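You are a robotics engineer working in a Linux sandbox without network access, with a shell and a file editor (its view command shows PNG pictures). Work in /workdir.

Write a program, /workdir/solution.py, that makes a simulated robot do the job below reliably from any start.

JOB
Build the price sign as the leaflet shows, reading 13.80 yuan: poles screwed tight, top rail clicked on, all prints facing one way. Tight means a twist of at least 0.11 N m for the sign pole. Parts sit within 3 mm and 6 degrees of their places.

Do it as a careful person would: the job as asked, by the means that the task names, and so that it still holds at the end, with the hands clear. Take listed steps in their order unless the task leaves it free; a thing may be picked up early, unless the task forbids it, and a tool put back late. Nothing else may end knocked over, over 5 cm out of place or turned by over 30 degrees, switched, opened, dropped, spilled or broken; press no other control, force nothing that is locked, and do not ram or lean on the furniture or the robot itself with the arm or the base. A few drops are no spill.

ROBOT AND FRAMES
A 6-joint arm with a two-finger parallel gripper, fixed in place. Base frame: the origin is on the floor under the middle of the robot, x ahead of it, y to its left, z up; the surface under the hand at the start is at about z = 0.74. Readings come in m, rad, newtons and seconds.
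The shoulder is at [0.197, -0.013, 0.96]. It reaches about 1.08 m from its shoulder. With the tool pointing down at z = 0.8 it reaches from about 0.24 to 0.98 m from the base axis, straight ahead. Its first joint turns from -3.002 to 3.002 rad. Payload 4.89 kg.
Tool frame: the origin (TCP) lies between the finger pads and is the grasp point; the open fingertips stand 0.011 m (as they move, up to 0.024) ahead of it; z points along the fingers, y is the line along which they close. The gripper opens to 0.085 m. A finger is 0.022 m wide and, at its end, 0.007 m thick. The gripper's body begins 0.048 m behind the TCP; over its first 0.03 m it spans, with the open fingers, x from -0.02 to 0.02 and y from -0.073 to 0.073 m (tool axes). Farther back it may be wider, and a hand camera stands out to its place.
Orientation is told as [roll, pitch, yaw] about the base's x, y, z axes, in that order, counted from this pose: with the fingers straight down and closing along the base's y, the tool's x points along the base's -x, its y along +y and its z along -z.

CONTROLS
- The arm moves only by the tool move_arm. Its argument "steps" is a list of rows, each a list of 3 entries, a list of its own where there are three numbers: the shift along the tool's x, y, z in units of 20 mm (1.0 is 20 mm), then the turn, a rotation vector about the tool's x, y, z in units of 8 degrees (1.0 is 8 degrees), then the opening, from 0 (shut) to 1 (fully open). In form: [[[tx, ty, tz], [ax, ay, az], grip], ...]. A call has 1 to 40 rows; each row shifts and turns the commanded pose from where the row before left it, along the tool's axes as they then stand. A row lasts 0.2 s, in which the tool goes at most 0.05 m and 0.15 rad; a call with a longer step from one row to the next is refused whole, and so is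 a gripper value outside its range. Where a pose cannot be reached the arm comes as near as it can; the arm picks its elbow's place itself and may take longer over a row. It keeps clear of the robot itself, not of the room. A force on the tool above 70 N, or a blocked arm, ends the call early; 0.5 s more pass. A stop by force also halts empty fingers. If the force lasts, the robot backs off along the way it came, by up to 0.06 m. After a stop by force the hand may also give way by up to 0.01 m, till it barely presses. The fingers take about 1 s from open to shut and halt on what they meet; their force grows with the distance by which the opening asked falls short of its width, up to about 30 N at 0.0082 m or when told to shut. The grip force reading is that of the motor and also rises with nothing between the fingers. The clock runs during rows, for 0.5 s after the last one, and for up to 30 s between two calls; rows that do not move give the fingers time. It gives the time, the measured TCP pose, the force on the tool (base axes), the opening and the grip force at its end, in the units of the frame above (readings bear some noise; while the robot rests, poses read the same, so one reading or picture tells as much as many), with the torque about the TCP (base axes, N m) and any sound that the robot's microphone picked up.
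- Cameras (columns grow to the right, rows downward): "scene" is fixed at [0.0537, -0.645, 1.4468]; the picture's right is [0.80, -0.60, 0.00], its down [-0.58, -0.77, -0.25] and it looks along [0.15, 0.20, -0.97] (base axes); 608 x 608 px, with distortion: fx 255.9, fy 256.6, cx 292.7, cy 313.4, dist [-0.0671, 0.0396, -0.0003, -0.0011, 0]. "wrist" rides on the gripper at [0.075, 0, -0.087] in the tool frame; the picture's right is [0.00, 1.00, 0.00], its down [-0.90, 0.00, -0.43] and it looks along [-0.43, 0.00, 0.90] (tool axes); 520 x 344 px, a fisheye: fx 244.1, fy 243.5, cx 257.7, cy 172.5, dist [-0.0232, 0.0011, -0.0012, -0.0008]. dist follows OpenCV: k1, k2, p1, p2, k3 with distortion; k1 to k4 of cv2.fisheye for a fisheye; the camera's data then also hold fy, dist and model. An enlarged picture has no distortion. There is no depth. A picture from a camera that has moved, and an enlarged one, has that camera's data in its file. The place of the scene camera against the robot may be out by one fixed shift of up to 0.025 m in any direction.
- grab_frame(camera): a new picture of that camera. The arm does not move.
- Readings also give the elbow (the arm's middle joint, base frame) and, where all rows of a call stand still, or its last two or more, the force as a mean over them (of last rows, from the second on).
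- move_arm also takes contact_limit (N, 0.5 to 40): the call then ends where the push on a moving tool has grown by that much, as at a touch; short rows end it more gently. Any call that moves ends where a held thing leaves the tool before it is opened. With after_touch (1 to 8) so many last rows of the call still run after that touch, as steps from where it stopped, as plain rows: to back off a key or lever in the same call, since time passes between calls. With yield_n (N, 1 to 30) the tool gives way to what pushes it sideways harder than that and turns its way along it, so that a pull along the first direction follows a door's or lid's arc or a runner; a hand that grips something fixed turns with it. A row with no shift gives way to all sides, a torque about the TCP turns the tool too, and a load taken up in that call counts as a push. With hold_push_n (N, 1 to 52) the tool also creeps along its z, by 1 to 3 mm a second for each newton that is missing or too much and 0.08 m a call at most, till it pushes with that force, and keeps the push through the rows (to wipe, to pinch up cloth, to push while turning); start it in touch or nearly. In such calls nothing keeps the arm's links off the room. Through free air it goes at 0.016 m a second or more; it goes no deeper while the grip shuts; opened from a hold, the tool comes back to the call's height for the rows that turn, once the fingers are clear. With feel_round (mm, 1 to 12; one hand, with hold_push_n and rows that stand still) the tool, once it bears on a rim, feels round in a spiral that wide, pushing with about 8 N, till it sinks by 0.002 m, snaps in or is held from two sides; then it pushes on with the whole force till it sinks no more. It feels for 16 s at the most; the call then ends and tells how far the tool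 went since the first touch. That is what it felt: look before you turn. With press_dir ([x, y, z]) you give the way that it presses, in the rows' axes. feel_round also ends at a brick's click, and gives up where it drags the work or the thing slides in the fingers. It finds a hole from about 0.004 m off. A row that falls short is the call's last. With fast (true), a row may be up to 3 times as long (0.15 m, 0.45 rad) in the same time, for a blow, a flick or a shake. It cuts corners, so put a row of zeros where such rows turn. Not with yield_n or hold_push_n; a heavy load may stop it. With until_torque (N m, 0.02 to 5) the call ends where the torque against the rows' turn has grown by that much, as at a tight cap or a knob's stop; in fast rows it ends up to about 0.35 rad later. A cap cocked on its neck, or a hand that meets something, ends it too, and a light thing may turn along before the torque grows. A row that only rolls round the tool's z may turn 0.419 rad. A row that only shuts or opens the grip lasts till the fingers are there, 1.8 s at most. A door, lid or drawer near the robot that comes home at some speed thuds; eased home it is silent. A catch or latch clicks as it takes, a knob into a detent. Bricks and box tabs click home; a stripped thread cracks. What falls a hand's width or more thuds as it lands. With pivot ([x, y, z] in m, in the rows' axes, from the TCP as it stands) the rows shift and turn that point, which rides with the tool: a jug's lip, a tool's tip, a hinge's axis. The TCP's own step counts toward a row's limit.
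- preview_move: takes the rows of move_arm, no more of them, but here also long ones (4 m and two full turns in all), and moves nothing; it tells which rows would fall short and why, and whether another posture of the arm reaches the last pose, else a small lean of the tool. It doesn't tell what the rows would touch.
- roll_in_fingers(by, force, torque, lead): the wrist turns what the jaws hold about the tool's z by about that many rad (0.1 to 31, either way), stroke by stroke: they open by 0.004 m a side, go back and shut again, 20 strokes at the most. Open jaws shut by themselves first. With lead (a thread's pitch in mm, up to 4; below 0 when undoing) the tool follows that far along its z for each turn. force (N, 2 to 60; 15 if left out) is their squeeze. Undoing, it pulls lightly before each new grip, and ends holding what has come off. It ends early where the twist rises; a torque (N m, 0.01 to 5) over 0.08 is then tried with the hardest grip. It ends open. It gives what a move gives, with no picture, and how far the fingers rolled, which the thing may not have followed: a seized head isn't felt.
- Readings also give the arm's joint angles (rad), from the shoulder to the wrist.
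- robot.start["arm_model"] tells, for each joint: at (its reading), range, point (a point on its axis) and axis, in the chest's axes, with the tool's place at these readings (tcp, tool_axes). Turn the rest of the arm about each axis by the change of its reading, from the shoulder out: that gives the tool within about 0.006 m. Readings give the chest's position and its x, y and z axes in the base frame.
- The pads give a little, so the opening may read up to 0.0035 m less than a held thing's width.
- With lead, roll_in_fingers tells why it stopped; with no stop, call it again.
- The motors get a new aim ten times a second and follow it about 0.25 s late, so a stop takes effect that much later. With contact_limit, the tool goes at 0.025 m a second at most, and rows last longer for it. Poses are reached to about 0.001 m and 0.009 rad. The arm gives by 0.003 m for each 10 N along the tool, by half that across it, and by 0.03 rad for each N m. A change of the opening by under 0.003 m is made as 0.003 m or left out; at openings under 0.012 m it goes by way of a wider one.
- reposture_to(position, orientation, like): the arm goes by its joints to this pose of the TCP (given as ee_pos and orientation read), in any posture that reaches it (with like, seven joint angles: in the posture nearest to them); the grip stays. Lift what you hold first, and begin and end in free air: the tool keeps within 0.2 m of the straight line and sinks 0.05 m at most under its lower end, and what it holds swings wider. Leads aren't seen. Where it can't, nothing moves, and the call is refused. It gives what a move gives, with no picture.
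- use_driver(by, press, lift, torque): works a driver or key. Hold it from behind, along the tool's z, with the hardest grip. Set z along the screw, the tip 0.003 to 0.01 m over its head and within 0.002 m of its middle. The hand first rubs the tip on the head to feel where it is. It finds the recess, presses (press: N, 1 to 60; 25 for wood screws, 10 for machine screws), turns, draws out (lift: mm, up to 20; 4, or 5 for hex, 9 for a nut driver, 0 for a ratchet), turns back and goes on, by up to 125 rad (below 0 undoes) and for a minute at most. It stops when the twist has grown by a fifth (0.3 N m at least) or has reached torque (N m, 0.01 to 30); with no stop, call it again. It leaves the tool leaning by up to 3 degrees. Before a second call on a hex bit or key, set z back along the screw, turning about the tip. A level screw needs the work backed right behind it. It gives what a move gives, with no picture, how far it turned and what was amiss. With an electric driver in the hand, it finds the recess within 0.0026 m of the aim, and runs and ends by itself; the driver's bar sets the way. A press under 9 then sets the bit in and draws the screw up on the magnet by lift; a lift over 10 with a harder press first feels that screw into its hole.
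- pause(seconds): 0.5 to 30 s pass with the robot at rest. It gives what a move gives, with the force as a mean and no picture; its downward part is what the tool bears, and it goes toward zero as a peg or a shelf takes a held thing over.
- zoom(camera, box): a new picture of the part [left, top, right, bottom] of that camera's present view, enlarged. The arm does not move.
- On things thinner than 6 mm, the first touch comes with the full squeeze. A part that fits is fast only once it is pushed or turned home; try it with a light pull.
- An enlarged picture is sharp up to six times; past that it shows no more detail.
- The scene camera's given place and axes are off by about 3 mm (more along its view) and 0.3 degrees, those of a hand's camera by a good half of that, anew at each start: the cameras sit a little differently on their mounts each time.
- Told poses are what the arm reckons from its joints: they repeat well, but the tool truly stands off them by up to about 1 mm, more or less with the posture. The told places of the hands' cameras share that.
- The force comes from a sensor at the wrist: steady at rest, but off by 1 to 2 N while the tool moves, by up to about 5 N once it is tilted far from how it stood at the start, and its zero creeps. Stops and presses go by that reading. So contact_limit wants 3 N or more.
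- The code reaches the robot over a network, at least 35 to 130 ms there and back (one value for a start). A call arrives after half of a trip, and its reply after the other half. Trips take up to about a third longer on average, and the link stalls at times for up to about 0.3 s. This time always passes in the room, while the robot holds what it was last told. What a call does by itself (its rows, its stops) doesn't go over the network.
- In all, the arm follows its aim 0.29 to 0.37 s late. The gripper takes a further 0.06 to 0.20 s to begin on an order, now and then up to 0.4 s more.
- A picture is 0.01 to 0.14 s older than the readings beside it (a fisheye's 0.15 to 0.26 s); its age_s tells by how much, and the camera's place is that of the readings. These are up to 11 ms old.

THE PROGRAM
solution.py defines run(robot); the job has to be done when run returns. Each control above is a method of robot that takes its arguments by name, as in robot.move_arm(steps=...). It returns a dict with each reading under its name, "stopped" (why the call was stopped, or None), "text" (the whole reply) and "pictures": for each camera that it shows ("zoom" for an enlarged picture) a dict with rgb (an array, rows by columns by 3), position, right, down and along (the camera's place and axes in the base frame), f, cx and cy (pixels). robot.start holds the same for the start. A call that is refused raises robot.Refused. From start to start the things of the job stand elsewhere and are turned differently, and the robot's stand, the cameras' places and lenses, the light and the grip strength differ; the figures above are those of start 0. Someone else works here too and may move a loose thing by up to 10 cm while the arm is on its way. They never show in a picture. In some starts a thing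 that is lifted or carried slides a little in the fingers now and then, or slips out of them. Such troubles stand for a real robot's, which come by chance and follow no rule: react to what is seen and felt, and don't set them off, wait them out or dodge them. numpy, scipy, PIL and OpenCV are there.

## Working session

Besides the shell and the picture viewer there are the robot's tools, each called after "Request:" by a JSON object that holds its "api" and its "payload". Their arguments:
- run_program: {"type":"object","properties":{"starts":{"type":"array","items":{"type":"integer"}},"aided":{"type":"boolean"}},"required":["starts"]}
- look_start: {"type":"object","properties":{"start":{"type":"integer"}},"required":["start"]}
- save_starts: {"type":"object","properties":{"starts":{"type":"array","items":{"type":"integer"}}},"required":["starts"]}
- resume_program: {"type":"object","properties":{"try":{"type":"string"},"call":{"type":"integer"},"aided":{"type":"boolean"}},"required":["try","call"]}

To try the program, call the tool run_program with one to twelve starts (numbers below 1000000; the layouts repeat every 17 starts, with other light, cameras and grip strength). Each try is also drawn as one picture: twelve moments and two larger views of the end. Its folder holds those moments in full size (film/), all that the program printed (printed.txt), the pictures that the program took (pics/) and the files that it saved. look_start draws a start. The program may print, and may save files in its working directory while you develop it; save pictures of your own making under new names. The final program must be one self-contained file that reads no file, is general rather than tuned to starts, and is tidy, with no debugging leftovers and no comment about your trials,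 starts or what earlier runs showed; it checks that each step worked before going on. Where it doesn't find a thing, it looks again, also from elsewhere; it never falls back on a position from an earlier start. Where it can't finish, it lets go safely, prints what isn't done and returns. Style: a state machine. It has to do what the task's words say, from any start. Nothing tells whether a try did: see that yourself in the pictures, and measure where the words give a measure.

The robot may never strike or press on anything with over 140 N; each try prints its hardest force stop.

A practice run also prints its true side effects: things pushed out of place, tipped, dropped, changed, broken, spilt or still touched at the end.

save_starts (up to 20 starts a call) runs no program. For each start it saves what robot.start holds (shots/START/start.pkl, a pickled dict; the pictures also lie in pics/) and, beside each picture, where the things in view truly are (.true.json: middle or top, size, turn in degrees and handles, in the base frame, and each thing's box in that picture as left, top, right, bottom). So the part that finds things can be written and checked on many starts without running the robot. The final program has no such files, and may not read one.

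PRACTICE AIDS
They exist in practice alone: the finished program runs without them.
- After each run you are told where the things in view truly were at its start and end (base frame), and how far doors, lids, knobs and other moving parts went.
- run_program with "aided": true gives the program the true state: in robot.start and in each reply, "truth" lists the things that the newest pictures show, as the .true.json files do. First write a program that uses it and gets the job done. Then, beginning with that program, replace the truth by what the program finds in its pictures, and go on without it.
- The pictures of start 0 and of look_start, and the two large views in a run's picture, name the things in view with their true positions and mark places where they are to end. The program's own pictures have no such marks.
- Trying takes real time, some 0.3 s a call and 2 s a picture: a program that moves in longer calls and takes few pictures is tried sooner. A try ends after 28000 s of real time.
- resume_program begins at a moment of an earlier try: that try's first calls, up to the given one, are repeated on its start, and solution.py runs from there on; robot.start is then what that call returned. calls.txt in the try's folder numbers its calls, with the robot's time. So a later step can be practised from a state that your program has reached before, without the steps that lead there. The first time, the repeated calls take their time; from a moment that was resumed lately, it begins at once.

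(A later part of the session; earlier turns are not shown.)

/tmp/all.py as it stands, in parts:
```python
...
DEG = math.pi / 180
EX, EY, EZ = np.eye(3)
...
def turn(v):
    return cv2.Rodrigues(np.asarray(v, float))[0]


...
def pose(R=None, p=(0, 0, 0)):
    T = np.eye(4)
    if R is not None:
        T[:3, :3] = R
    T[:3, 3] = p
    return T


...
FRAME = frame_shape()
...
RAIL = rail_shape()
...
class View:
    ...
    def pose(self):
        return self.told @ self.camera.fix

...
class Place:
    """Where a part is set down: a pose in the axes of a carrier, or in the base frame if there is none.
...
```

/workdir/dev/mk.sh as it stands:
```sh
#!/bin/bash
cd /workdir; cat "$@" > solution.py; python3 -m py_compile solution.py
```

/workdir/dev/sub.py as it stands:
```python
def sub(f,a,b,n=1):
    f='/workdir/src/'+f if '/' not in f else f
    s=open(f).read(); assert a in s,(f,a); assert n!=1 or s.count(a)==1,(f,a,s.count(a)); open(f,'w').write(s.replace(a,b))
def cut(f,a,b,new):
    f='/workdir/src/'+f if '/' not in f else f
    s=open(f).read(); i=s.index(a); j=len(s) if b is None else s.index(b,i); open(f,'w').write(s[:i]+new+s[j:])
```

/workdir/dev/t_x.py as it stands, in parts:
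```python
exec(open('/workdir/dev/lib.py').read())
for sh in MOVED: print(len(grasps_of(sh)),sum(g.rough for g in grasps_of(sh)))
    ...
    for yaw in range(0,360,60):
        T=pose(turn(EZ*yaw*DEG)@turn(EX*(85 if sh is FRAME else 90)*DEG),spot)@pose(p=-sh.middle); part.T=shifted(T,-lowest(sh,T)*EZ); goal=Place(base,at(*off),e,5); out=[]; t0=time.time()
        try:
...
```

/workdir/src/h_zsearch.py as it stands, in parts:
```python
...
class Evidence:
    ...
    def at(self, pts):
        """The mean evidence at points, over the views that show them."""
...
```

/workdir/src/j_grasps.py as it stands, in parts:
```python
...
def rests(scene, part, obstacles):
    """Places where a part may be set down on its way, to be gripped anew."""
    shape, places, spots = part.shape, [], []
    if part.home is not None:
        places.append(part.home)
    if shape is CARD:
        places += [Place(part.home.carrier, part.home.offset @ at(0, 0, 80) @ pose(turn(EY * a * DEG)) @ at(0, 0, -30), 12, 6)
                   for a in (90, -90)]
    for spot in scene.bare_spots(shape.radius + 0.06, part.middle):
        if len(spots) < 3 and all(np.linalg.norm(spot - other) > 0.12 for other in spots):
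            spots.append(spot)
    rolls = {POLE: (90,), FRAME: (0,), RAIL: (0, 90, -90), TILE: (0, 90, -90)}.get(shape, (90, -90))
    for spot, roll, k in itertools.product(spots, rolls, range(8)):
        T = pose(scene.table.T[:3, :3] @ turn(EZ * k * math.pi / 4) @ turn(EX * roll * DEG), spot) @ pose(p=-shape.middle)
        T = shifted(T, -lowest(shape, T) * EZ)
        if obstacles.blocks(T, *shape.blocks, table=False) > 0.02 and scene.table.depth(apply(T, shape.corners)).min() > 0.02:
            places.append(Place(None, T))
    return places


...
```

```bash
cd /workdir; cat src/h_zsearch.py src/h_zzprints.py
```

```text
# ---------------------------------------------------------------- searching

class Evidence:
    """How much each pixel of some views speaks for (up to 1) or against (down to -1) a thing of one colour."""

    def __init__(self, views, colour, others, table):
        self.views, self.maps, self.known = views, [], []
        for view in views:
            bare = view.bareness(view.smooth)
            like = 1 - bare if colour == "paper" else view.likeness(view.smooth, colour)
            if colour == "grey":
                glare = view.glare * (1 - np.maximum(view.likeness(view.smooth, "wood"), view.likeness(view.smooth, "yellow")))
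                like, bare = np.maximum(like, glare), bare * (1 - glare)
            if colour in ("grey", "paper", "wood"):
                like = cv2.morphologyEx(like * table.backs(view), cv2.MORPH_OPEN, np.ones((5, 5), np.uint8))
            alike = [o for o in others if colour in (o.shape.colour, "paper")]
            explained = view.cover(alike, 3) | view.cover([o for o in others if o.shape is LEAFLET], 9)
            for base in (o for o in alike if o.shape is BASE):
                top = view.cover([base], 0) > view.cover([], 0)
                if top.any():
                    explained[top & (view.smooth[..., 1] > 1.5 * np.median(view.smooth[top, 1]))] = 0
            known = (1 - view.cover([], 3)).astype(np.float32)
            against = bare + 0.25 * (1 - like) * (1 - bare) * table.backs(view)
            self.maps.append(cv2.blur(known * (like * (1 - explained) - against), (3, 3)).astype(np.float32))
            self.known.append(known)

    def at(self, pts):
        """The mean evidence at points, over the views that show them."""
        total, count = 0, 0.3
        for view, evidence, known in zip(self.views, self.maps, self.known):
            uv = view.project(pts.reshape(len(pts), -1, 3)).astype(np.float32)
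            total = total + cv2.remap(evidence, uv, None, cv2.INTER_LINEAR)
            count = count + cv2.remap(known, uv, None, cv2.INTER_LINEAR)
        return (total / count).reshape(pts.shape[:-1])

    def overlap(self, shape, T):
        """The evidence within a shape's silhouettes, and how many pixels they have."""
        pts, total, area = apply(T, shape.hulls[0]), 0.0, 1e-9
        for view, evidence, known in zip(self.views, self.maps, self.known):
            uv = view.project(pts)
            seen = uv[uv[:, 0] > -9e3]
            if len(seen):
                lo, hi = (np.clip(a, 0, view.size).astype(int) for a in (seen.min(0), seen.max(0) + 2))
                if np.all(hi > lo):
                    mask = fill(np.zeros((hi - lo)[::-1], np.uint8), shape, uv - lo) > 0
                    total += evidence[lo[1]:hi[1], lo[0]:hi[0]][mask].sum()
                    area += known[lo[1]:hi[1], lo[0]:hi[0]][mask].sum()
        return total, area

    def polish(self, shape, T, loose):
        """Shift and turn a pose while its overlap grows; a loose thing may also rise and lean."""
        best = self.overlap(shape, T)[0]
        for step in np.array((1, 0.5, 0.25)) * max(4 * MM, shape.radius / 15):
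            for _ in range(8):
                before = best
                for k, sign in itertools.product(range(6) if loose else (0, 1, 5), (1, -1)):
                    x = sign * step * np.eye(6)[k] / np.repeat((1, shape.radius), 3)
                    about = pose(None, apply(T, shape.middle))
                    trial = about @ twist(x) @ inv(about) @ T
                    score = self.overlap(shape, trial)[0]
                    if score > best and (not loose or apply(trial, shape.hulls[0])[:, 2].min() > TABLE - 3 * MM):
                        best, T = score, trial
                if best == before:
                    break
        return T

    def search(self, shape, lo, hi, loose=False):
        """Likely poses of a shape between two corners, best first, each with the share of it that the evidence fills."""
        cell = max(4 * MM, shape.radius / 25)
        rim = int(2 * shape.radius / cell) + 2
        lo, hi = np.array([lo[0], lo[1], TABLE]), np.array([hi[0], hi[1], TABLE + min(2 * shape.radius, 0.27)])
        hi[2] = TABLE + 0.2 if loose else min(hi[2], TABLE + shape.high[2] + cell)
        volume = self.at(np.stack(np.meshgrid(*map(np.arange, lo, hi, [cell] * 3), indexing="ij"), -1))
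        seeds = np.argwhere(volume > 0.25)
        volume = np.pad(volume, rim, constant_values=-0.3)
        strides = np.array(volume.strides) // volume.itemsize
        pts = shape.skin[np.random.default_rng(0).permutation(len(shape.skin))[:90]]
        anchor = pts[np.linalg.norm(pts - shape.middle, axis=1).argmin()]
        found = []
        for R in attitudes(shape, loose):
            height = -((shape.hulls[0] - anchor) @ R[2]).min()
            rise_by = seeds[:, 2] * cell - height
            at = seeds[(rise_by >= -cell / 2) & (loose | (rise_by < cell / 2))]
            if len(at):
                offsets = np.round((pts - anchor) @ R.T / cell).astype(int) @ strides
                scores = volume.ravel()[((at + rim) @ strides)[:, None] + offsets].mean(1) - 0.002 * at[:, 2]
                for _ in range(2):
                    k = scores.argmax()
                    p = lo + at[k] * cell
                    p[2] = max(p[2], TABLE + height) if loose else TABLE + height
                    found.append((scores[k], pose(R, p - R @ anchor)))
                    scores[np.linalg.norm(at - at[k], axis=1) * cell < shape.radius] = -1
        found = [T for score, T in sorted(found, key=lambda f: -f[0])[:150] if score > 0]
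        found = distinct(shape, sorted(found, key=lambda T: -self.overlap(shape, T)[0]), 8)
        found = sorted((self.polish(shape, T, loose) for T in found), key=lambda T: -self.overlap(shape, T)[0])
        return [(T, np.divide(*self.overlap(shape, T))) for T in distinct(shape, found, 5)]


def attitudes(shape, loose):
    """The ways in which a shape may stand, lie or, if loose, lean."""
    rolls, pitches = {POLE: (90, 0), FRAME: (0, 85, -85), RAIL: (0, 90, -90)}.get(shape, (0,)), (0,)
    if shape in (TILE, CARD, STAR):
        rolls = (0, 90)
    if loose:
        rolls = (0, 25, 50, 70, 90, 110) if shape is POLE else (0, 30, -30, 60, -60, 90, -90)
        pitches = (0, 25, -25, 55, -55, 90, -90) if shape in (TILE, STAR) else (0,) if shape is POLE else (0, 10, -10)
    count = 60 if shape.radius > 0.07 else 24
    return [turn(EZ * k * 2 * math.pi / count) @ turn(EX * roll * DEG) @ turn(EY * pitch * DEG)
            for roll in rolls for pitch in pitches for k in range(1 if shape is POLE and roll == 0 else count)]


def distinct(shape, poses, most):
    """The first few poses that differ from each other in more than their symmetry."""
    kept = []
    for T in poses:
        if len(kept) < most and all(misplaced(shape, U, T)[0] > 0.25 * shape.radius or
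                                    misplaced(shape, U, T)[1] > 20 * DEG for U in kept):
            kept.append(T)
    return kept


def flipped(shape, T, axis):
    return T @ pose(None, shape.middle) @ pose(turn(axis * math.pi)) @ pose(None, -shape.middle)


def lookalikes(shape, T):
    """The poses at which a shape has the same outline as at T."""
    turns = {TILE: (EX, EY, EZ), CARD: (EX, EY, EZ), STAR: (EZ,), BASE: (EZ,), STAND: (EZ,)}.get(shape, ())
    return [T] + [flipped(shape, T, axis) for axis in turns]


def rivals(shape, T):
    """The poses at which a shape's outline is only nearly the same as at T."""
    if shape is POLE:
        return [flipped(shape, T, EX) @ pose(p=EZ * shift * MM) for shift in (0, 14)]
    return [flipped(shape, T, EZ)] if shape in (FRAME, RAIL) else []


def misplaced(shape, A, B):
    """Distance and angle between two poses of a shape, as far as its outline shows them."""
    distance = float(np.linalg.norm(apply(A, shape.middle) - apply(B, shape.middle)))
    if shape is POLE:
        return distance, math.acos(min(1.0, max(-1.0, A[:3, 2] @ B[:3, 2])))
    return distance, min(apart(A, T)[1] for T in lookalikes(shape, B))


# ---------------------------------------------------------------- reading prints

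SEGMENTS = {"a": (-7, 47, 7, 47), "b": (8.5, 45, 8.5, 30), "c": (8.5, 28, 8.5, 13), "d": (-7, 11, 7, 11),
            "e": (-8.5, 28, -8.5, 13), "f": (-8.5, 45, -8.5, 30), "g": (-7, 29, 7, 29), "i": (0, 46, 0, 12),
            "j": (0, 29, 0, 12), "k": (-7.5, 44, 0, 30), "l": (7.5, 44, 0, 30), "m": (-7, 21, 7, 21)}
GLYPHS = {"0": "abcdef", "1": "i", "2": "abdeg", "3": "abcdg", "4": "bcfg", "5": "acdfg", "6": "acdefg", "7": "abc",
          "8": "abcdefg", "9": "abcdfg", "Y": "gjklm"}


@functools.lru_cache(maxsize=None)
def prints_of(shape):
    """Points on the front face, and how dark each print makes them."""
    x, z = np.meshgrid(np.arange(-14, 15.0), np.arange(5, 54.0)) if shape is TILE else \
        np.meshgrid(np.arange(-76, 77.0, 2), np.arange(4, 57.0, 2))

    def stroke(x0, z0, x1, z1, width):
        s = np.clip(((x - x0) * (x1 - x0) + (z - z0) * (z1 - z0)) / ((x1 - x0) ** 2 + (z1 - z0) ** 2), 0, 1)
        return rise(np.hypot(x - x0 - s * (x1 - x0), z - z0 - s * (z1 - z0)), width / 2 + 1.5, width / 2 - 1.5)

    if shape is TILE:
        prints = {glyph: 0.75 * np.max([stroke(*SEGMENTS[k], 5.5) for k in keys], 0) for glyph, keys in GLYPHS.items()}
    else:
        prints = {"name": 0.6 * (x < -39) * (z > 13) + 0.25 * (np.abs(x - 20) < 47) * (np.abs(z - 36) < 17)}
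    return np.stack([x * MM, np.full(x.shape, shape.low[1]), z * MM], -1), prints


def ink(shape, T, views, others):
    """How dark the front face is at a pose, point by point, and how well each point was seen."""
    pts = apply(T, prints_of(shape)[0])
    total, weight = 0, np.zeros(pts.shape[:2])
    for view in views:
        eye, uv = view.pose[:3, 3], view.project(pts)
        facing = -T[:3, 1] @ unit(eye - pts.mean((0, 1)))
        if facing > 0.25:
            screens = list(others) + view.hand + view.load
            seen = view.within(uv) & ~hidden(eye, pts.reshape(-1, 3), screens, MM).reshape(weight.shape)
            seen = cv2.erode(seen.astype(np.uint8), np.ones((3, 3), np.uint8))
            seen[seen.mean(1) < 0.7] = 0
            green = view.colours(uv)[..., 1]
            paper = np.percentile(green * seen, 92, axis=1, keepdims=True)
            total = total + facing ** 2 * seen * np.clip(1 - green / (paper + 1), 0, 1)
            weight += facing ** 2 * seen
    return total / np.maximum(weight, 1e-6), np.minimum(1, weight / 0.3)


def read(shape, T, views, others):
    """What is printed on a part (None if the views do not tell), and its pose with the print upright and in front."""
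    poses = lookalikes(shape, T)
    faces = [ink(shape, U, views, others) for U in poses]
    found = []
    for k in range(4):
        (front, seen), (back, behind) = faces[k], faces[k ^ 3]
        for name, expected in prints_of(shape)[1].items():
            misfit = np.mean(seen * (front - expected) ** 2) + np.mean(behind * back ** 2)
            found.append(((misfit + 0.002) * (2 if k else 1), name, k))
    misfit, name, k = min(found)
    clear = faces[k][1].mean() > 0.3 and all(misfit < 0.75 * f[0] for f in found if f[1] != name and f[2] == k)
    return name if clear else None, poses[k]
```

```bash
cd /workdir; cat > /tmp/p.py <<'EOF'
import sys; sys.path.insert(0,'/workdir/dev')
from sub import *
sub('j_grasps.py','''        places += [Place(part.home.carrier, part.home.offset @ at(0, 0, 80) @ pose(turn(EY * a * DEG)) @ at(0, 0, -30), 12, 6)
                   for a in (90, -90)]
''','''        for spin, roll in itertools.product((0, 180), (90, -90)):
            on_end = pose(turn(EZ * spin * DEG) @ turn(EY * roll * DEG), 0.08 * EZ) @ pose(p=-shape.middle)
            places.append(Place(part.home.carrier, part.home.offset @ on_end, 12, 6))
''')
sub('j_grasps.py','FRAME: (0,), RAIL','FRAME: (0, 96, -96), RAIL')
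sub('h_zsearch.py','FRAME: (0, 85, -85)','FRAME: (0, 96, -96)')
sub('/workdir/dev/t_x.py','85 if sh is FRAME','96 if sh is FRAME')
EOF
python3 /tmp/p.py; python3 dev/t_x.py | grep -E "card [0-9]|frame"; dev/mk.sh src/[a-l]_*.py dev/log.py
```

```text
name card 0 ['30:card holder/90', '25:goal/0'] 7.5s
name card 60 ['20:card holder/90', '25:goal/0'] 8.0s
name card 120 ['17:card holder/90', '25:goal/0'] 6.2s
name card 180 ['30:card holder/90', '25:goal/0'] 8.8s
name card 240 ['20:card holder/90', '25:goal/0'] 5.9s
name card 300 ['17:table/90', '15:card holder/90', '25:goal/0'] 12.0s
frame 0 ['10:table/0', '69:goal/0'] 10.3s
frame 60 ['14:table/0', '77:goal/0'] 4.9s
frame 120 ['4:table/96', '10:table/0', '79:goal/0'] 12.5s
frame 180 ['6:table/96', '11:table/0', '80:goal/0'] 12.9s
frame 240 ['8:table/0', '77:goal/0'] 4.7s
frame 300 ['14:table/0', '101:goal/0'] 6.1s
```

Request:
{"api": "run_program", "payload": {"starts": [8,1,3], "aided": true}}

```text
start 8: the program ran to its end; ended at 1373 s after 712 calls; force stops 0; side effects: none; picture: runs/031_start8/film.png
truly, at the start (base frame, m): sign base middle [0.437, 0.565, 0.752], turned -64.0 degrees; price frame middle [0.784, 0.627, 0.782], turned 9.0 degrees; yuan tile middle [0.234, 0.514, 0.781], turned 24.0 degrees; number one tile middle [0.128, 0.554, 0.781], turned 24.0 degrees; number three tile middle [0.087, 0.447, 0.781], turned 24.0 degrees; number eight tile middle [0.078, 0.531, 0.781], turned 24.0 degrees; number zero tile middle [0.185, 0.492, 0.781], turned 24.0 degrees; name card middle [0.689, 0.401, 0.782], turned -4.0 degrees; orange starburst middle [0.816, 0.355, 0.795], turned -4.0 degrees; sign pole middle [0.914, 0.435, 0.751], turned 166.0 degrees; sign pole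 middle [0.522, 0.393, 0.751], turned -20.0 degrees; top rail middle [0.7, 0.529, 0.755], turned -6.0 degrees; number seven tile middle [0.136, 0.47, 0.781], turned 24.0 degrees; tile holder middle [0.144, 0.517, 0.754], turned 24.0 degrees; number five tile middle [0.177, 0.576, 0.781], turned 24.0 degrees; card holder middle [0.727, 0.373, 0.756], turned -4.0 degrees
truly, at the end (base frame, m): sign base middle [0.437, 0.566, 0.752], turned -64.0 degrees; price frame middle [0.437, 0.566, 0.864], turned -64.0 degrees; yuan tile middle [0.398, 0.645, 0.867], turned -64.0 degrees; number one tile middle [0.416, 0.607, 0.867], turned -64.0 degrees; number three tile middle [0.434, 0.571, 0.867], turned -64.0 degrees; number eight tile middle [0.457, 0.525, 0.867], turned -64.0 degrees; number zero tile middle [0.475, 0.488, 0.867], turned -64.0 degrees; name card middle [0.427, 0.586, 0.939], turned -64.0 degrees; orange starburst middle [0.477, 0.483, 0.952], turned 116.0 degrees; sign pole middle [0.406, 0.629, 0.794], turned -144.0 degrees; sign pole middle [0.467, 0.503, 0.794], turned -152.0 degrees; top rail middle [0.437, 0.566, 0.913], turned -64.0 degrees; number five tile middle [0.177, 0.576, 0.781], turned 24.0 degrees; number seven tile middle [0.136, 0.47, 0.781], turned 24.0 degrees; tile holder middle [0.144, 0.517, 0.754], turned 24.0 degrees
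CHECK: the name card does not sit in its place
CHECK: the starburst does not sit in its place
CHECK: the starburst does not sit in its place
CHECK: the starburst does not sit in its place
The sign is built.

start 1: the program ran to its end; ended at 1260 s after 620 calls; force stops 0; side effects: none; picture: runs/031_start1/film.png
truly, at the start (base frame, m): sign base middle [0.421, 0.765, 0.752], turned 157.0 degrees; price frame middle [0.79, 0.723, 0.782], turned -12.0 degrees; yuan tile middle [0.232, 0.65, 0.781], turned 23.0 degrees; number one tile middle [0.127, 0.692, 0.781], turned 23.0 degrees; number three tile middle [0.083, 0.587, 0.781], turned 23.0 degrees; number eight tile middle [0.077, 0.671, 0.781], turned 23.0 degrees; number zero tile middle [0.183, 0.629, 0.781], turned 23.0 degrees; name card middle [0.64, 0.625, 0.782], turned 0.0 degrees; orange starburst middle [0.77, 0.588, 0.795], turned 0.0 degrees; sign pole middle [0.368, 0.587, 0.751], turned 121.0 degrees; sign pole middle [0.533, 0.69, 0.757], turned -27.0 degrees; top rail middle [0.623, 0.499, 0.751], turned 168.0 degrees; number seven tile middle [0.133, 0.608, 0.781], turned 23.0 degrees; tile holder middle [0.142, 0.656, 0.754], turned 23.0 degrees; number five tile middle [0.176, 0.714, 0.781], turned 23.0 degrees
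truly, at the end (base frame, m): sign base middle [0.42, 0.765, 0.752], turned 157.0 degrees; price frame middle [0.42, 0.764, 0.864], turned -23.0 degrees; yuan tile middle [0.339, 0.799, 0.867], turned -24.0 degrees; number one tile middle [0.378, 0.782, 0.867], turned -23.0 degrees; number three tile middle [0.415, 0.766, 0.867], turned -23.0 degrees; number eight tile middle [0.461, 0.746, 0.867], turned -23.0 degrees; number zero tile middle [0.5, 0.73, 0.867], turned -23.0 degrees; name card middle [0.399, 0.773, 0.939], turned -23.0 degrees; orange starburst middle [0.504, 0.728, 0.952], turned -23.0 degrees; sign pole middle [0.356, 0.792, 0.794], turned -104.0 degrees; sign pole middle [0.484, 0.737, 0.794], turned -118.0 degrees; top rail middle [0.42, 0.764, 0.913], turned -23.0 degrees; card holder middle [0.68, 0.6, 0.756], turned 0.0 degrees; number seven tile middle [0.133, 0.608, 0.781], turned 23.0 degrees; number five tile middle [0.176, 0.714, 0.781], turned 23.0 degrees
TAKE: the pole is no longer where it was
The sign is built.

start 3: the program ran to its end; ended at 1190 s after 586 calls; force stops 0; side effects: none; picture: runs/031_start3/film.png
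truly, at the start (base frame, m): sign base middle [0.4, 0.655, 0.752], turned 74.0 degrees; price frame middle [0.69, 0.823, 0.782], turned -175.0 degrees; yuan tile middle [0.226, 0.729, 0.781], turned -1.0 degrees; number one tile middle [0.147, 0.811, 0.781], turned -1.0 degrees; number three tile middle [0.064, 0.733, 0.781], turned -1.0 degrees; number eight tile middle [0.093, 0.812, 0.781], turned -1.0 degrees; number zero tile middle [0.172, 0.73, 0.781], turned -1.0 degrees; name card middle [0.748, 0.593, 0.782], turned -19.0 degrees; orange starburst middle [0.858, 0.515, 0.795], turned -19.0 degrees; sign pole middle [0.571, 0.481, 0.751], turned -78.0 degrees; sign pole middle [0.779, 0.474, 0.751], turned 133.0 degrees; top rail middle [0.637, 0.69, 0.751], turned 7.0 degrees; number seven tile middle [0.118, 0.731, 0.781], turned -1.0 degrees; number five tile middle [0.201, 0.81, 0.781], turned -1.0 degrees; tile holder middle [0.146, 0.771, 0.754], turned -1.0 degrees
truly, at the end (base frame, m): sign base middle [0.398, 0.654, 0.752], turned 74.0 degrees; price frame middle [0.399, 0.654, 0.864], turned -106.0 degrees; yuan tile middle [0.423, 0.738, 0.867], turned -106.0 degrees; number one tile middle [0.411, 0.698, 0.867], turned -106.0 degrees; number three tile middle [0.4, 0.659, 0.867], turned -106.0 degrees; number eight tile middle [0.386, 0.61, 0.867], turned -106.0 degrees; number zero tile middle [0.374, 0.571, 0.867], turned -106.0 degrees; name card middle [0.404, 0.675, 0.939], turned -106.0 degrees; orange starburst middle [0.373, 0.566, 0.952], turned 74.0 degrees; sign pole middle [0.379, 0.587, 0.794], turned -125.0 degrees; sign pole middle [0.418, 0.721, 0.794], turned -32.0 degrees; top rail middle [0.399, 0.654, 0.913],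 turned -106.0 degrees; number seven tile middle [0.118, 0.731, 0.781], turned -1.0 degrees; number five tile middle [0.201, 0.81, 0.781], turned -1.0 degrees; tile holder middle [0.146, 0.771, 0.754], turned -1.0 degrees
CHECK: the tile does not sit in its place
The sign is built.
```

```bash
cd /workdir; for s in 8 1 3; do tail -3 runs/031_start$s/log.txt | grep "==" ; done; dev/lg 031_start8 200 | awk '/Done: put in the 0 tile/{f=1} f' | grep -v "== next" | cut -c1-190
```

```text
== park call 709 t 1366 real 1468
== park call 617 t 1253 real 1454
== park call 583 t 1182 real 1287
Done: put in the 0 tile.
== find call 388 t 861 real 904
      fit 68 settle RAIL OK 0.98 384 [-1.7 -1.1 -1.2] [ 1.  -0.6 -0.1]
== plan call 396 t 872 real 913
     plan top rail rough=False w=12 open=[30, 30] goal=True carrier=frame z=[ 0.  0. -1.] p=[ 0.   0.  36.5]
== take call 396 t 872 real 915
      fit 69 approach RAIL OK 1.00 178 [0.8 1.2 0.7] [-0.2 -0.5  0.1]
  [403] mv{7, contact_limit: 7} t: 886.4; [0.7013, 0.529, 0.7769]; F[-1.0, 0.2, -0.2]; gap 0.0299
== place call 405 t 890 real 930
      fit 70 inspect RAIL OK 1.00 72 [ 0.1 -0.1 -0.7] [-0.1  0.5  0.1]
      fit 71 line_up FRAME OK 0.97 108 [ 0.2 -0.7 -0.5] [ 0.  -0.1  0.1]
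  [412] mv{8, contact_limit: 4} t: 901.4; [0.437, 0.5662, 0.9361]; F[-0.8, 0.3, 0.7]; gap 0.0128; stopped in row 8: the force on the tool changed by as much as was asked;cp now lies on the r
     height -0.1 off [-1.1 -0.1]
     height -0.1 off [-1.1 -0.1]
== click call 412 t 901 real 945
  [413] mv{5, hold_push_n: 20} t: 903.1; [0.4376, 0.5663, 0.9356]; F[-1.4, -0.4, 19.5]; gap 0.0128
  [414] mv{5, hold_push_n: 2} t: 904.9; [0.4371, 0.5661, 0.936]; F[0.0, 0.5, 2.4]; gap 0.0128
  [415] mv{5, hold_push_n: 35} t: 906.6; [0.4376, 0.5662, 0.9344]; F[-3.5, -2.7, 32.0]; gap 0.0128; heard: snap
  [416] mv{5, hold_push_n: 2} t: 908.3; [0.4372, 0.566, 0.9344]; F[1.1, 1.7, 2.3]; gap 0.0128
== check call 418 t 912 real 962
      fit 72 settle FRAME OK 0.89 215 [-0.9  1.1  0.3] [ 0.3  0.2 -0. ]
      fit 73 settle RAIL OK 0.76 232 [1.3 0.3 1.3] [ 0.1 -0.5 -0.1]
     error top rail 0.6 0.4 0.4°
Done: click on the top rail.
== find call 426 t 920 real 970
      fit 74 settle CARD_HOLDER OK 0.92 373 [-1.   0.5 -1.3] [ 0.  -0.2  0.1]
      fit 75 settle CARD OK 0.95 157 [-0.5 -0.  -0.2] [-0.1 -0.1 -0. ]
      read name 
== plan call 434 t 930 real 980
     plan name card rough=False w=4 open=[22, 22] goal=True carrier=top rail z=[ 0.  0. -1.] p=[ 0.   0.  60.4]
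== take call 434 t 930 real 980
      fit 76 approach CARD OK 0.98 110 [-0.  -0.6 -0. ] [ 0.2 -0.  -0.1]
  [441] mv{6, contact_limit: 7} t: 940.2; [0.6895, 0.4004, 0.8104]; F[-0.6, -0.3, 0.0]; gap 0.0216
== place call 443 t 944 real 993
      fit 77 inspect CARD OK 1.00 48 [ 0.6 -0.1 -0.1] [ 0.  -0.3  0. ]
      fit 78 line_up RAIL OK 0.99 66 [ 0.4 -0.8 -0.1] [ 0.1 -0.   0. ]
  [450] mv{10, contact_limit: 4} t: 955.4; [0.4274, 0.5855, 0.9676]; F[-0.8, 0.0, -0.7]; gap 0.0041
     height -2.4 off [-1.   0.4]
     height -2.4 off [-1.   0.4]
== check call 452 t 958 real 1014
      fit 79 settle RAIL OK 0.97 181 [-0.4  0.8  0.9] [-1.1  0.1  0. ]
      fit 80 settle CARD OK 0.97 198 [0.4 4.7 2.7] [ 2.5 -0.  -0. ]
      read name 
     error name card 3.3 0.1 2.5°
CHECK: the name card does not sit in its place
== recover call 460 t 967 real 1022
      fit 81 settle FRAME OK 1.00 267 [ 0.2 -0.5  0. ] [-0.1  0.  -0. ]
      fit 82 settle RAIL OK 0.97 114 [-0.6  0.2 -0.7] [ 1.4 -0.2 -0.1]
== find call 468 t 980 real 1034
      fit 83 settle RAIL OK 0.91 103 [0.3 0.1 0.2] [-0.5 -0.2 -0.2]
      fit 84 settle CARD OK 0.91 167 [-0.1 -3.3  0.9] [-3.1  0.4  0.4]
      read name 
     error name card 1.6 1.0 0.8°
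     error name card 1.6 1.0 0.8°
Done: put in the name card.
== find call 476 t 992 real 1044
      fit 85 settle CARD_HOLDER OK 0.88 411 [ 0.4 -0.2  1.3] [ 0.  0. -0.]
      fit 86 settle STAR OK 0.96 185 [-2.  -0.1 -2.2] [-0.   4.5  0.2]
== plan call 484 t 1004 real 1054
     plan starburst rough=False w=4 open=[22, 22] goal=True carrier=top rail z=[ 0.  0. -1.] p=[ 0.   0.  76.4]
== take call 484 t 1004 real 1054
      fit 87 approach STAR OK 0.97 64 [-0.9 -0.5 -0. ] [-0.1 -0.1 -0.2]
  [491] mv{6, contact_limit: 7} t: 1013.5; [0.8203, 0.3542, 0.8253]; F[-0.6, 0.3, 0.3]; gap 0.0219
== place call 493 t 1017 real 1067
      fit 88 inspect STAR OK 0.94 29 [-0.9 -0.1  3.6] [-0.   0.   0.1]
      fit 89 line_up RAIL OK 1.00 58 [-0.   0.5 -0.2] [-0.   0.1  0.3]
  [500] mv{14, contact_limit: 4} t: 1031.7; [0.4752, 0.4903, 0.987]; F[1.0, -2.9, 0.9]; gap 0.0041
     height -2.0 off [-0.2 -1. ]
     height -2.0 off [-0.2 -1. ]
== check call 502 t 1035 real 1091
     guesses top rail 
      fit 90 settle RAIL OK 0.57 182 [-0.3  0.4 -0.4] [0.7 0.2 0.1]
     guesses starburst [482 478 946] [478 488 944] [477 494 951]
      fit 91 settle STAR OK 0.92 197 [-0.2  0.   0.8] [-0.4  1.3  0.5]
     error starburst 5.0 7.1 38.7°
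CHECK: the starburst does not sit in its place
== recover call 510 t 1044 real 1105
      fit 92 settle FRAME OK 1.00 220 [-0.5 -0.1  0.4] [-0.2  0.   0.1]
      fit 93 settle RAIL OK 0.73 170 [ 0.4 -1.5  0.2] [-0.5 -0.  -0.1]
== find call 518 t 1062 real 1120
     guesses top rail 
      fit 94 settle RAIL OK 0.59 68 [ 0.4  1.6 -2.6] [3.  0.3 0.1]
      fit 95 settle STAR OK 0.90 161 [ 0.8 -0.1  0.1] [2.  0.2 1.5]
     error starburst 4.7 7.8 39.3°
     error starburst 4.7 7.8 39.3°
== plan call 526 t 1073 real 1133
     plan starburst rough=False w=4 open=[22, 22] goal=True carrier=top rail z=[ 0.  0. -1.] p=[ 0.   0.  76.4]
== take call 526 t 1073 real 1133
      fit 96 approach STAR OK 0.97 87 [-0.5 -0.8  0.1] [ 0.2  0.3 -0.3]
  [533] mv{6, contact_limit: 7} t: 1084.0; [0.4728, 0.4987, 0.9695]; F[-0.2, -0.5, -1.3]; gap 0.0219
== place call 535 t 1088 real 1149
      fit 97 inspect STAR OK 0.90 35 [ 4.4 -0.   3.2] [-0.   0.1  0. ]
      fit 98 line_up RAIL OK 0.97 29 [-0.9 -0.2  0.1] [-0.  -0.  -0.3]
  [542] mv{14, contact_limit: 4} t: 1100.0; [0.4697, 0.4898, 0.9842]; F[0.0, -2.4, 1.4]; gap 0.0041
     height -2.1 off [ 1.9 -0.5]
     height -2.1 off [ 1.9 -0.5]
  [544] mv{5} t: 1103.3; [0.4602, 0.5035, 1.0259]; F[-0.6, 0.1, -0.6]; gap 0.0219; heard: thud
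== check call 544 t 1103 real 1170
      fit 99 settle RAIL OK 0.75 220 [ 0.7 -1.1  2.2] [-4.   0.6  0.1]
     guesses starburst 
      fit 100 settle STAR BAD 0.00 0 [0. 0. 0.] [0. 0. 0.]
     guesses starburst [310 544 755] [310 540 766] [312 537 778] [287 535 763] [300 529 779]
     guesses starburst [306 549 744] [283 534 743] [281 540 743] [335 485 813]
      fit 101 settle STAR OK 0.76 218 [-0.2 -0.3 -0.2] [-0.4  0.6 -1. ]
CHECK: the starburst does not sit in its place
== recover call 572 t 1148 real 1214
      fit 102 settle FRAME OK 0.98 218 [-0.1 -0.1  0.2] [-0.2 -0.  -0. ]
      fit 103 settle RAIL OK 0.94 191 [-0.3 -0.1  0.2] [ 1.8 -0.8  0. ]
== find call 580 t 1161 real 1226
      fit 104 settle STAR OK 0.85 246 [-1.3  2.7 -0.3] [ 2.2 -0.1 -0.3]
== plan call 588 t 1175 real 1239
     plan starburst rough=True w=58 open=[76, 76] goal=False carrier=card holder z=[ 0.  -0.7 -0.7] p=[ 0.  18.2 63. ]
== take call 588 t 1175 real 1245
      fit 105 approach STAR OK 0.99 151 [0.1 1.4 1.8] [ 1.5  0.  -0.2]
  [596] mv{7, contact_limit: 7} t: 1197.4; [0.2882, 0.5391, 0.7621]; F[-1.3, 2.0, 3.8]; gap 0.076
      fit 106 inspect STAR OK 0.99 124 [-0.1 -0.9 -0.4] [ 0.1  0.1 -0.1]
== place call 600 t 1203 real 1269
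      fit 107 inspect STAR OK 0.99 124 [-0.1  0.  -0.1] [ 0.2  0.  -0. ]
      fit 108 line_up CARD_HOLDER OK 0.80 114 [-1.4  1.  -0.5] [-0.4  0.1 -0. ]
  [615] mv{14, contact_limit: 4} t: 1222.4; [0.8163, 0.3373, 0.8159]; F[-1.6, 2.4, 4.6]; gap 0.0559; stopped in row 14: the force on the tool changed by as much as was asked;cp now lies on t
     height 1.3 off [-0.2 -0.8]
     height 1.3 off [-0.2 -0.8]
== find call 617 t 1226 real 1302
      fit 109 settle CARD_HOLDER OK 0.74 364 [ 2.2 -1.4  2. ] [ 0.4 -0.3  0.1]
      fit 110 settle STAR OK 0.73 108 [ 0.9 -0.6 -0.1] [ 0.6 -0.3 -0.4]
== plan call 625 t 1236 real 1312
     plan starburst rough=False w=4 open=[22, 22] goal=True carrier=top rail z=[ 0.  0. -1.] p=[ 0.   0.  76.4]
== take call 625 t 1236 real 1312
      fit 111 approach STAR OK 0.91 63 [-1.1 -0.1 -0.1] [-0.2  0.1 -0. ]
  [632] mv{6, contact_limit: 7} t: 1245.6; [0.8175, 0.3568, 0.8306]; F[-1.1, 0.7, -0.3]; gap 0.0219
== place call 634 t 1249 real 1327
      fit 112 inspect STAR OK 1.00 46 [-5.  -0.2  0.6] [-0.1  3.3  0.1]
      fit 113 line_up RAIL OK 0.98 57 [ 0.3  0.3 -0.1] [-0.1  0.1 -0.1]
  [641] mv{14, contact_limit: 4} t: 1263.8; [0.4756, 0.4859, 0.9848]; F[0.4, -2.3, 1.1]; gap 0.0041
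     height -0.7 off [-1.2  0.4]
     height -0.7 off [-1.2  0.4]
== check call 643 t 1267 real 1354
     guesses top rail 
      fit 114 settle RAIL OK 0.58 185 [-0.1  0.6 -0.6] [ 0.2 -0.1  0.1]
     guesses starburst [483 477 946] [482 479 942] [482 485 944] [478 485 838] [477 487 851]
      fit 115 settle STAR OK 0.85 172 [-0.8 -0.  -0.3] [-0.3  1.1 -0.3]
     error starburst 8.4 7.6 37.9°
CHECK: the starburst does not sit in its place
== recover call 651 t 1276 real 1367
      fit 116 settle FRAME OK 0.98 224 [ 0.7 -0.2 -0.2] [-0.2  0.1  0. ]
      fit 117 settle RAIL OK 0.78 206 [-0.4 -1.2  1.1] [ 0.6 -0.  -0. ]
== find call 659 t 1293 real 1384
      fit 118 settle RAIL OK 0.82 185 [ 0.3  0.1 -1.9] [-3.6 -0.5 -0.1]
     guesses starburst [487 471 936] [485 483 916] [484 512 806] [484 518 777] [482 527 825]
      fit 119 settle STAR OK 0.64 107 [-0.2 -0.3  0.7] [-2.9 -1.4 -1.6]
     error starburst 8.9 6.2 36.1°
     error starburst 8.9 6.2 36.1°
== plan call 667 t 1308 real 1400
     plan starburst rough=False w=4 open=[22, 22] goal=True carrier=top rail z=[ 0.3  0.  -1. ] p=[-6.3  0.  75.6]
== take call 667 t 1308 real 1400
      fit 120 approach STAR OK 0.99 88 [1.7 0.2 0.8] [ 0.2 -0.9 -0. ]
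  [674] mv{7, contact_limit: 7} t: 1319.3; [0.4778, 0.49, 0.9763]; F[-0.6, 0.1, -1.4]; gap 0.0219
== place call 676 t 1323 real 1417
      fit 121 inspect STAR OK 0.96 66 [-0.2 -0.1 -0.4] [-0.  -0.3 -0.1]
      fit 122 line_up RAIL OK 0.99 81 [-0.  -0.1  0. ] [0. 0. 0.]
  [683] mv{14, contact_limit: 4} t: 1333.4; [0.4833, 0.4794, 0.9869]; F[-1.1, 1.0, -0.7]; gap 0.0041; stopped in row 14: the force on the tool changed by as much as was asked;cp now lies on 
     height 1.5 off [0.3 0.1]
     height 1.5 off [0.3 0.1]
== check call 685 t 1337 real 1437
      fit 123 settle RAIL OK 0.89 76 [-0.7  1.3  1. ] [ 3.   0.3 -0. ]
      fit 124 settle STAR OK 0.84 143 [-0.1  0.3 -0.8] [ 1.  -0.3  0.3]
     error starburst 0.5 0.7 1.1°
Done: put in the starburst.
== review call 693 t 1345 real 1446
      fit 125 settle STAND OK 0.96 181 [-0.8  1.   0.3] [ 0.1  0.  -0.2]
      fit 126 settle FRAME OK 0.97 271 [ 0.7  0.6 -1.1] [0.5 0.1 0.4]
      fit 127 settle RAIL OK 0.96 188 [ 0.3 -1.6  2. ] [-1.6  0.3  0.2]
      fit 128 settle STAR OK 0.98 213 [-0.7 -0.9 -0.5] [-1.   0.4 -0.3]
      fit 129 settle CARD OK 0.95 167 [-0.   2.6 -3.5] [ 2.4 -1.1 -1. ]
      read name 
     error frame 0.1 0.7 0.8°
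     error frame 0.1 0.7 0.8°
      read Y 
      read 1 
      read 3 
      read 8 
      read 0 
     error top rail 0.5 0.8 0.3°
     error top rail 0.5 0.8 0.3°
     error name card 2.9 2.6 2.1°
      fit 130 settle RAIL OK 0.89 86 [-0.   0.3 -0.7] [ 0.7 -0.4 -0.3]
      fit 131 settle CARD OK 0.92 169 [-0.7 -2.8  3.2] [-0.9  0.9  0.7]
      read name 
     error name card 0.7 0.5 0.9°
     error starburst 0.9 0.1 0.1°
     error starburst 0.9 0.1 0.1°
The sign is built.
== park call 709 t 1366 real 1468
```

```bash
cd /workdir; cat dev/fm.py; python3 dev/fm.py 031_start8 520 3 86 87 88 91 110 112
```

```text
import sys,glob,cv2,numpy as np
run=sorted(glob.glob('/workdir/runs/'+sys.argv[1]+'*'))[0]; size=int(sys.argv[2]); cols=int(sys.argv[3]); ims=[]
for a in sys.argv[4:]:
    if a[0]=='p': f=glob.glob(f'{run}/pics/{int(a[1:]):03d}_*.png')[0]
    elif a[0]=='m': f=sorted(glob.glob(f'{run}/film/*.png'))[int(a[1:])]
    else: f=(glob.glob(f'{run}/f{int(a):03d}.jpg')+glob.glob(f'{run}/*/f{int(a):03d}.jpg'))[0]
    im=cv2.imread(f); n=max(1,im.shape[1]//im.shape[0]) if a[0] not in 'pm' else 1
    for x in np.array_split(im,n,1):
        x=cv2.resize(x,(size,size*x.shape[0]//x.shape[1]),interpolation=cv2.INTER_AREA); cv2.putText(x,a,(3,16),0,0.55,(0,255,255),2); ims.append(x)
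W=np.zeros((size*((len(ims)+cols-1)//cols),size*cols,3),np.uint8)
for k,x in enumerate(ims): W[k//cols*size:k//cols*size+x.shape[0],k%cols*size:(k%cols+1)*size]=x[:size]
cv2.imwrite('/workdir/pics/m.png',W)
```

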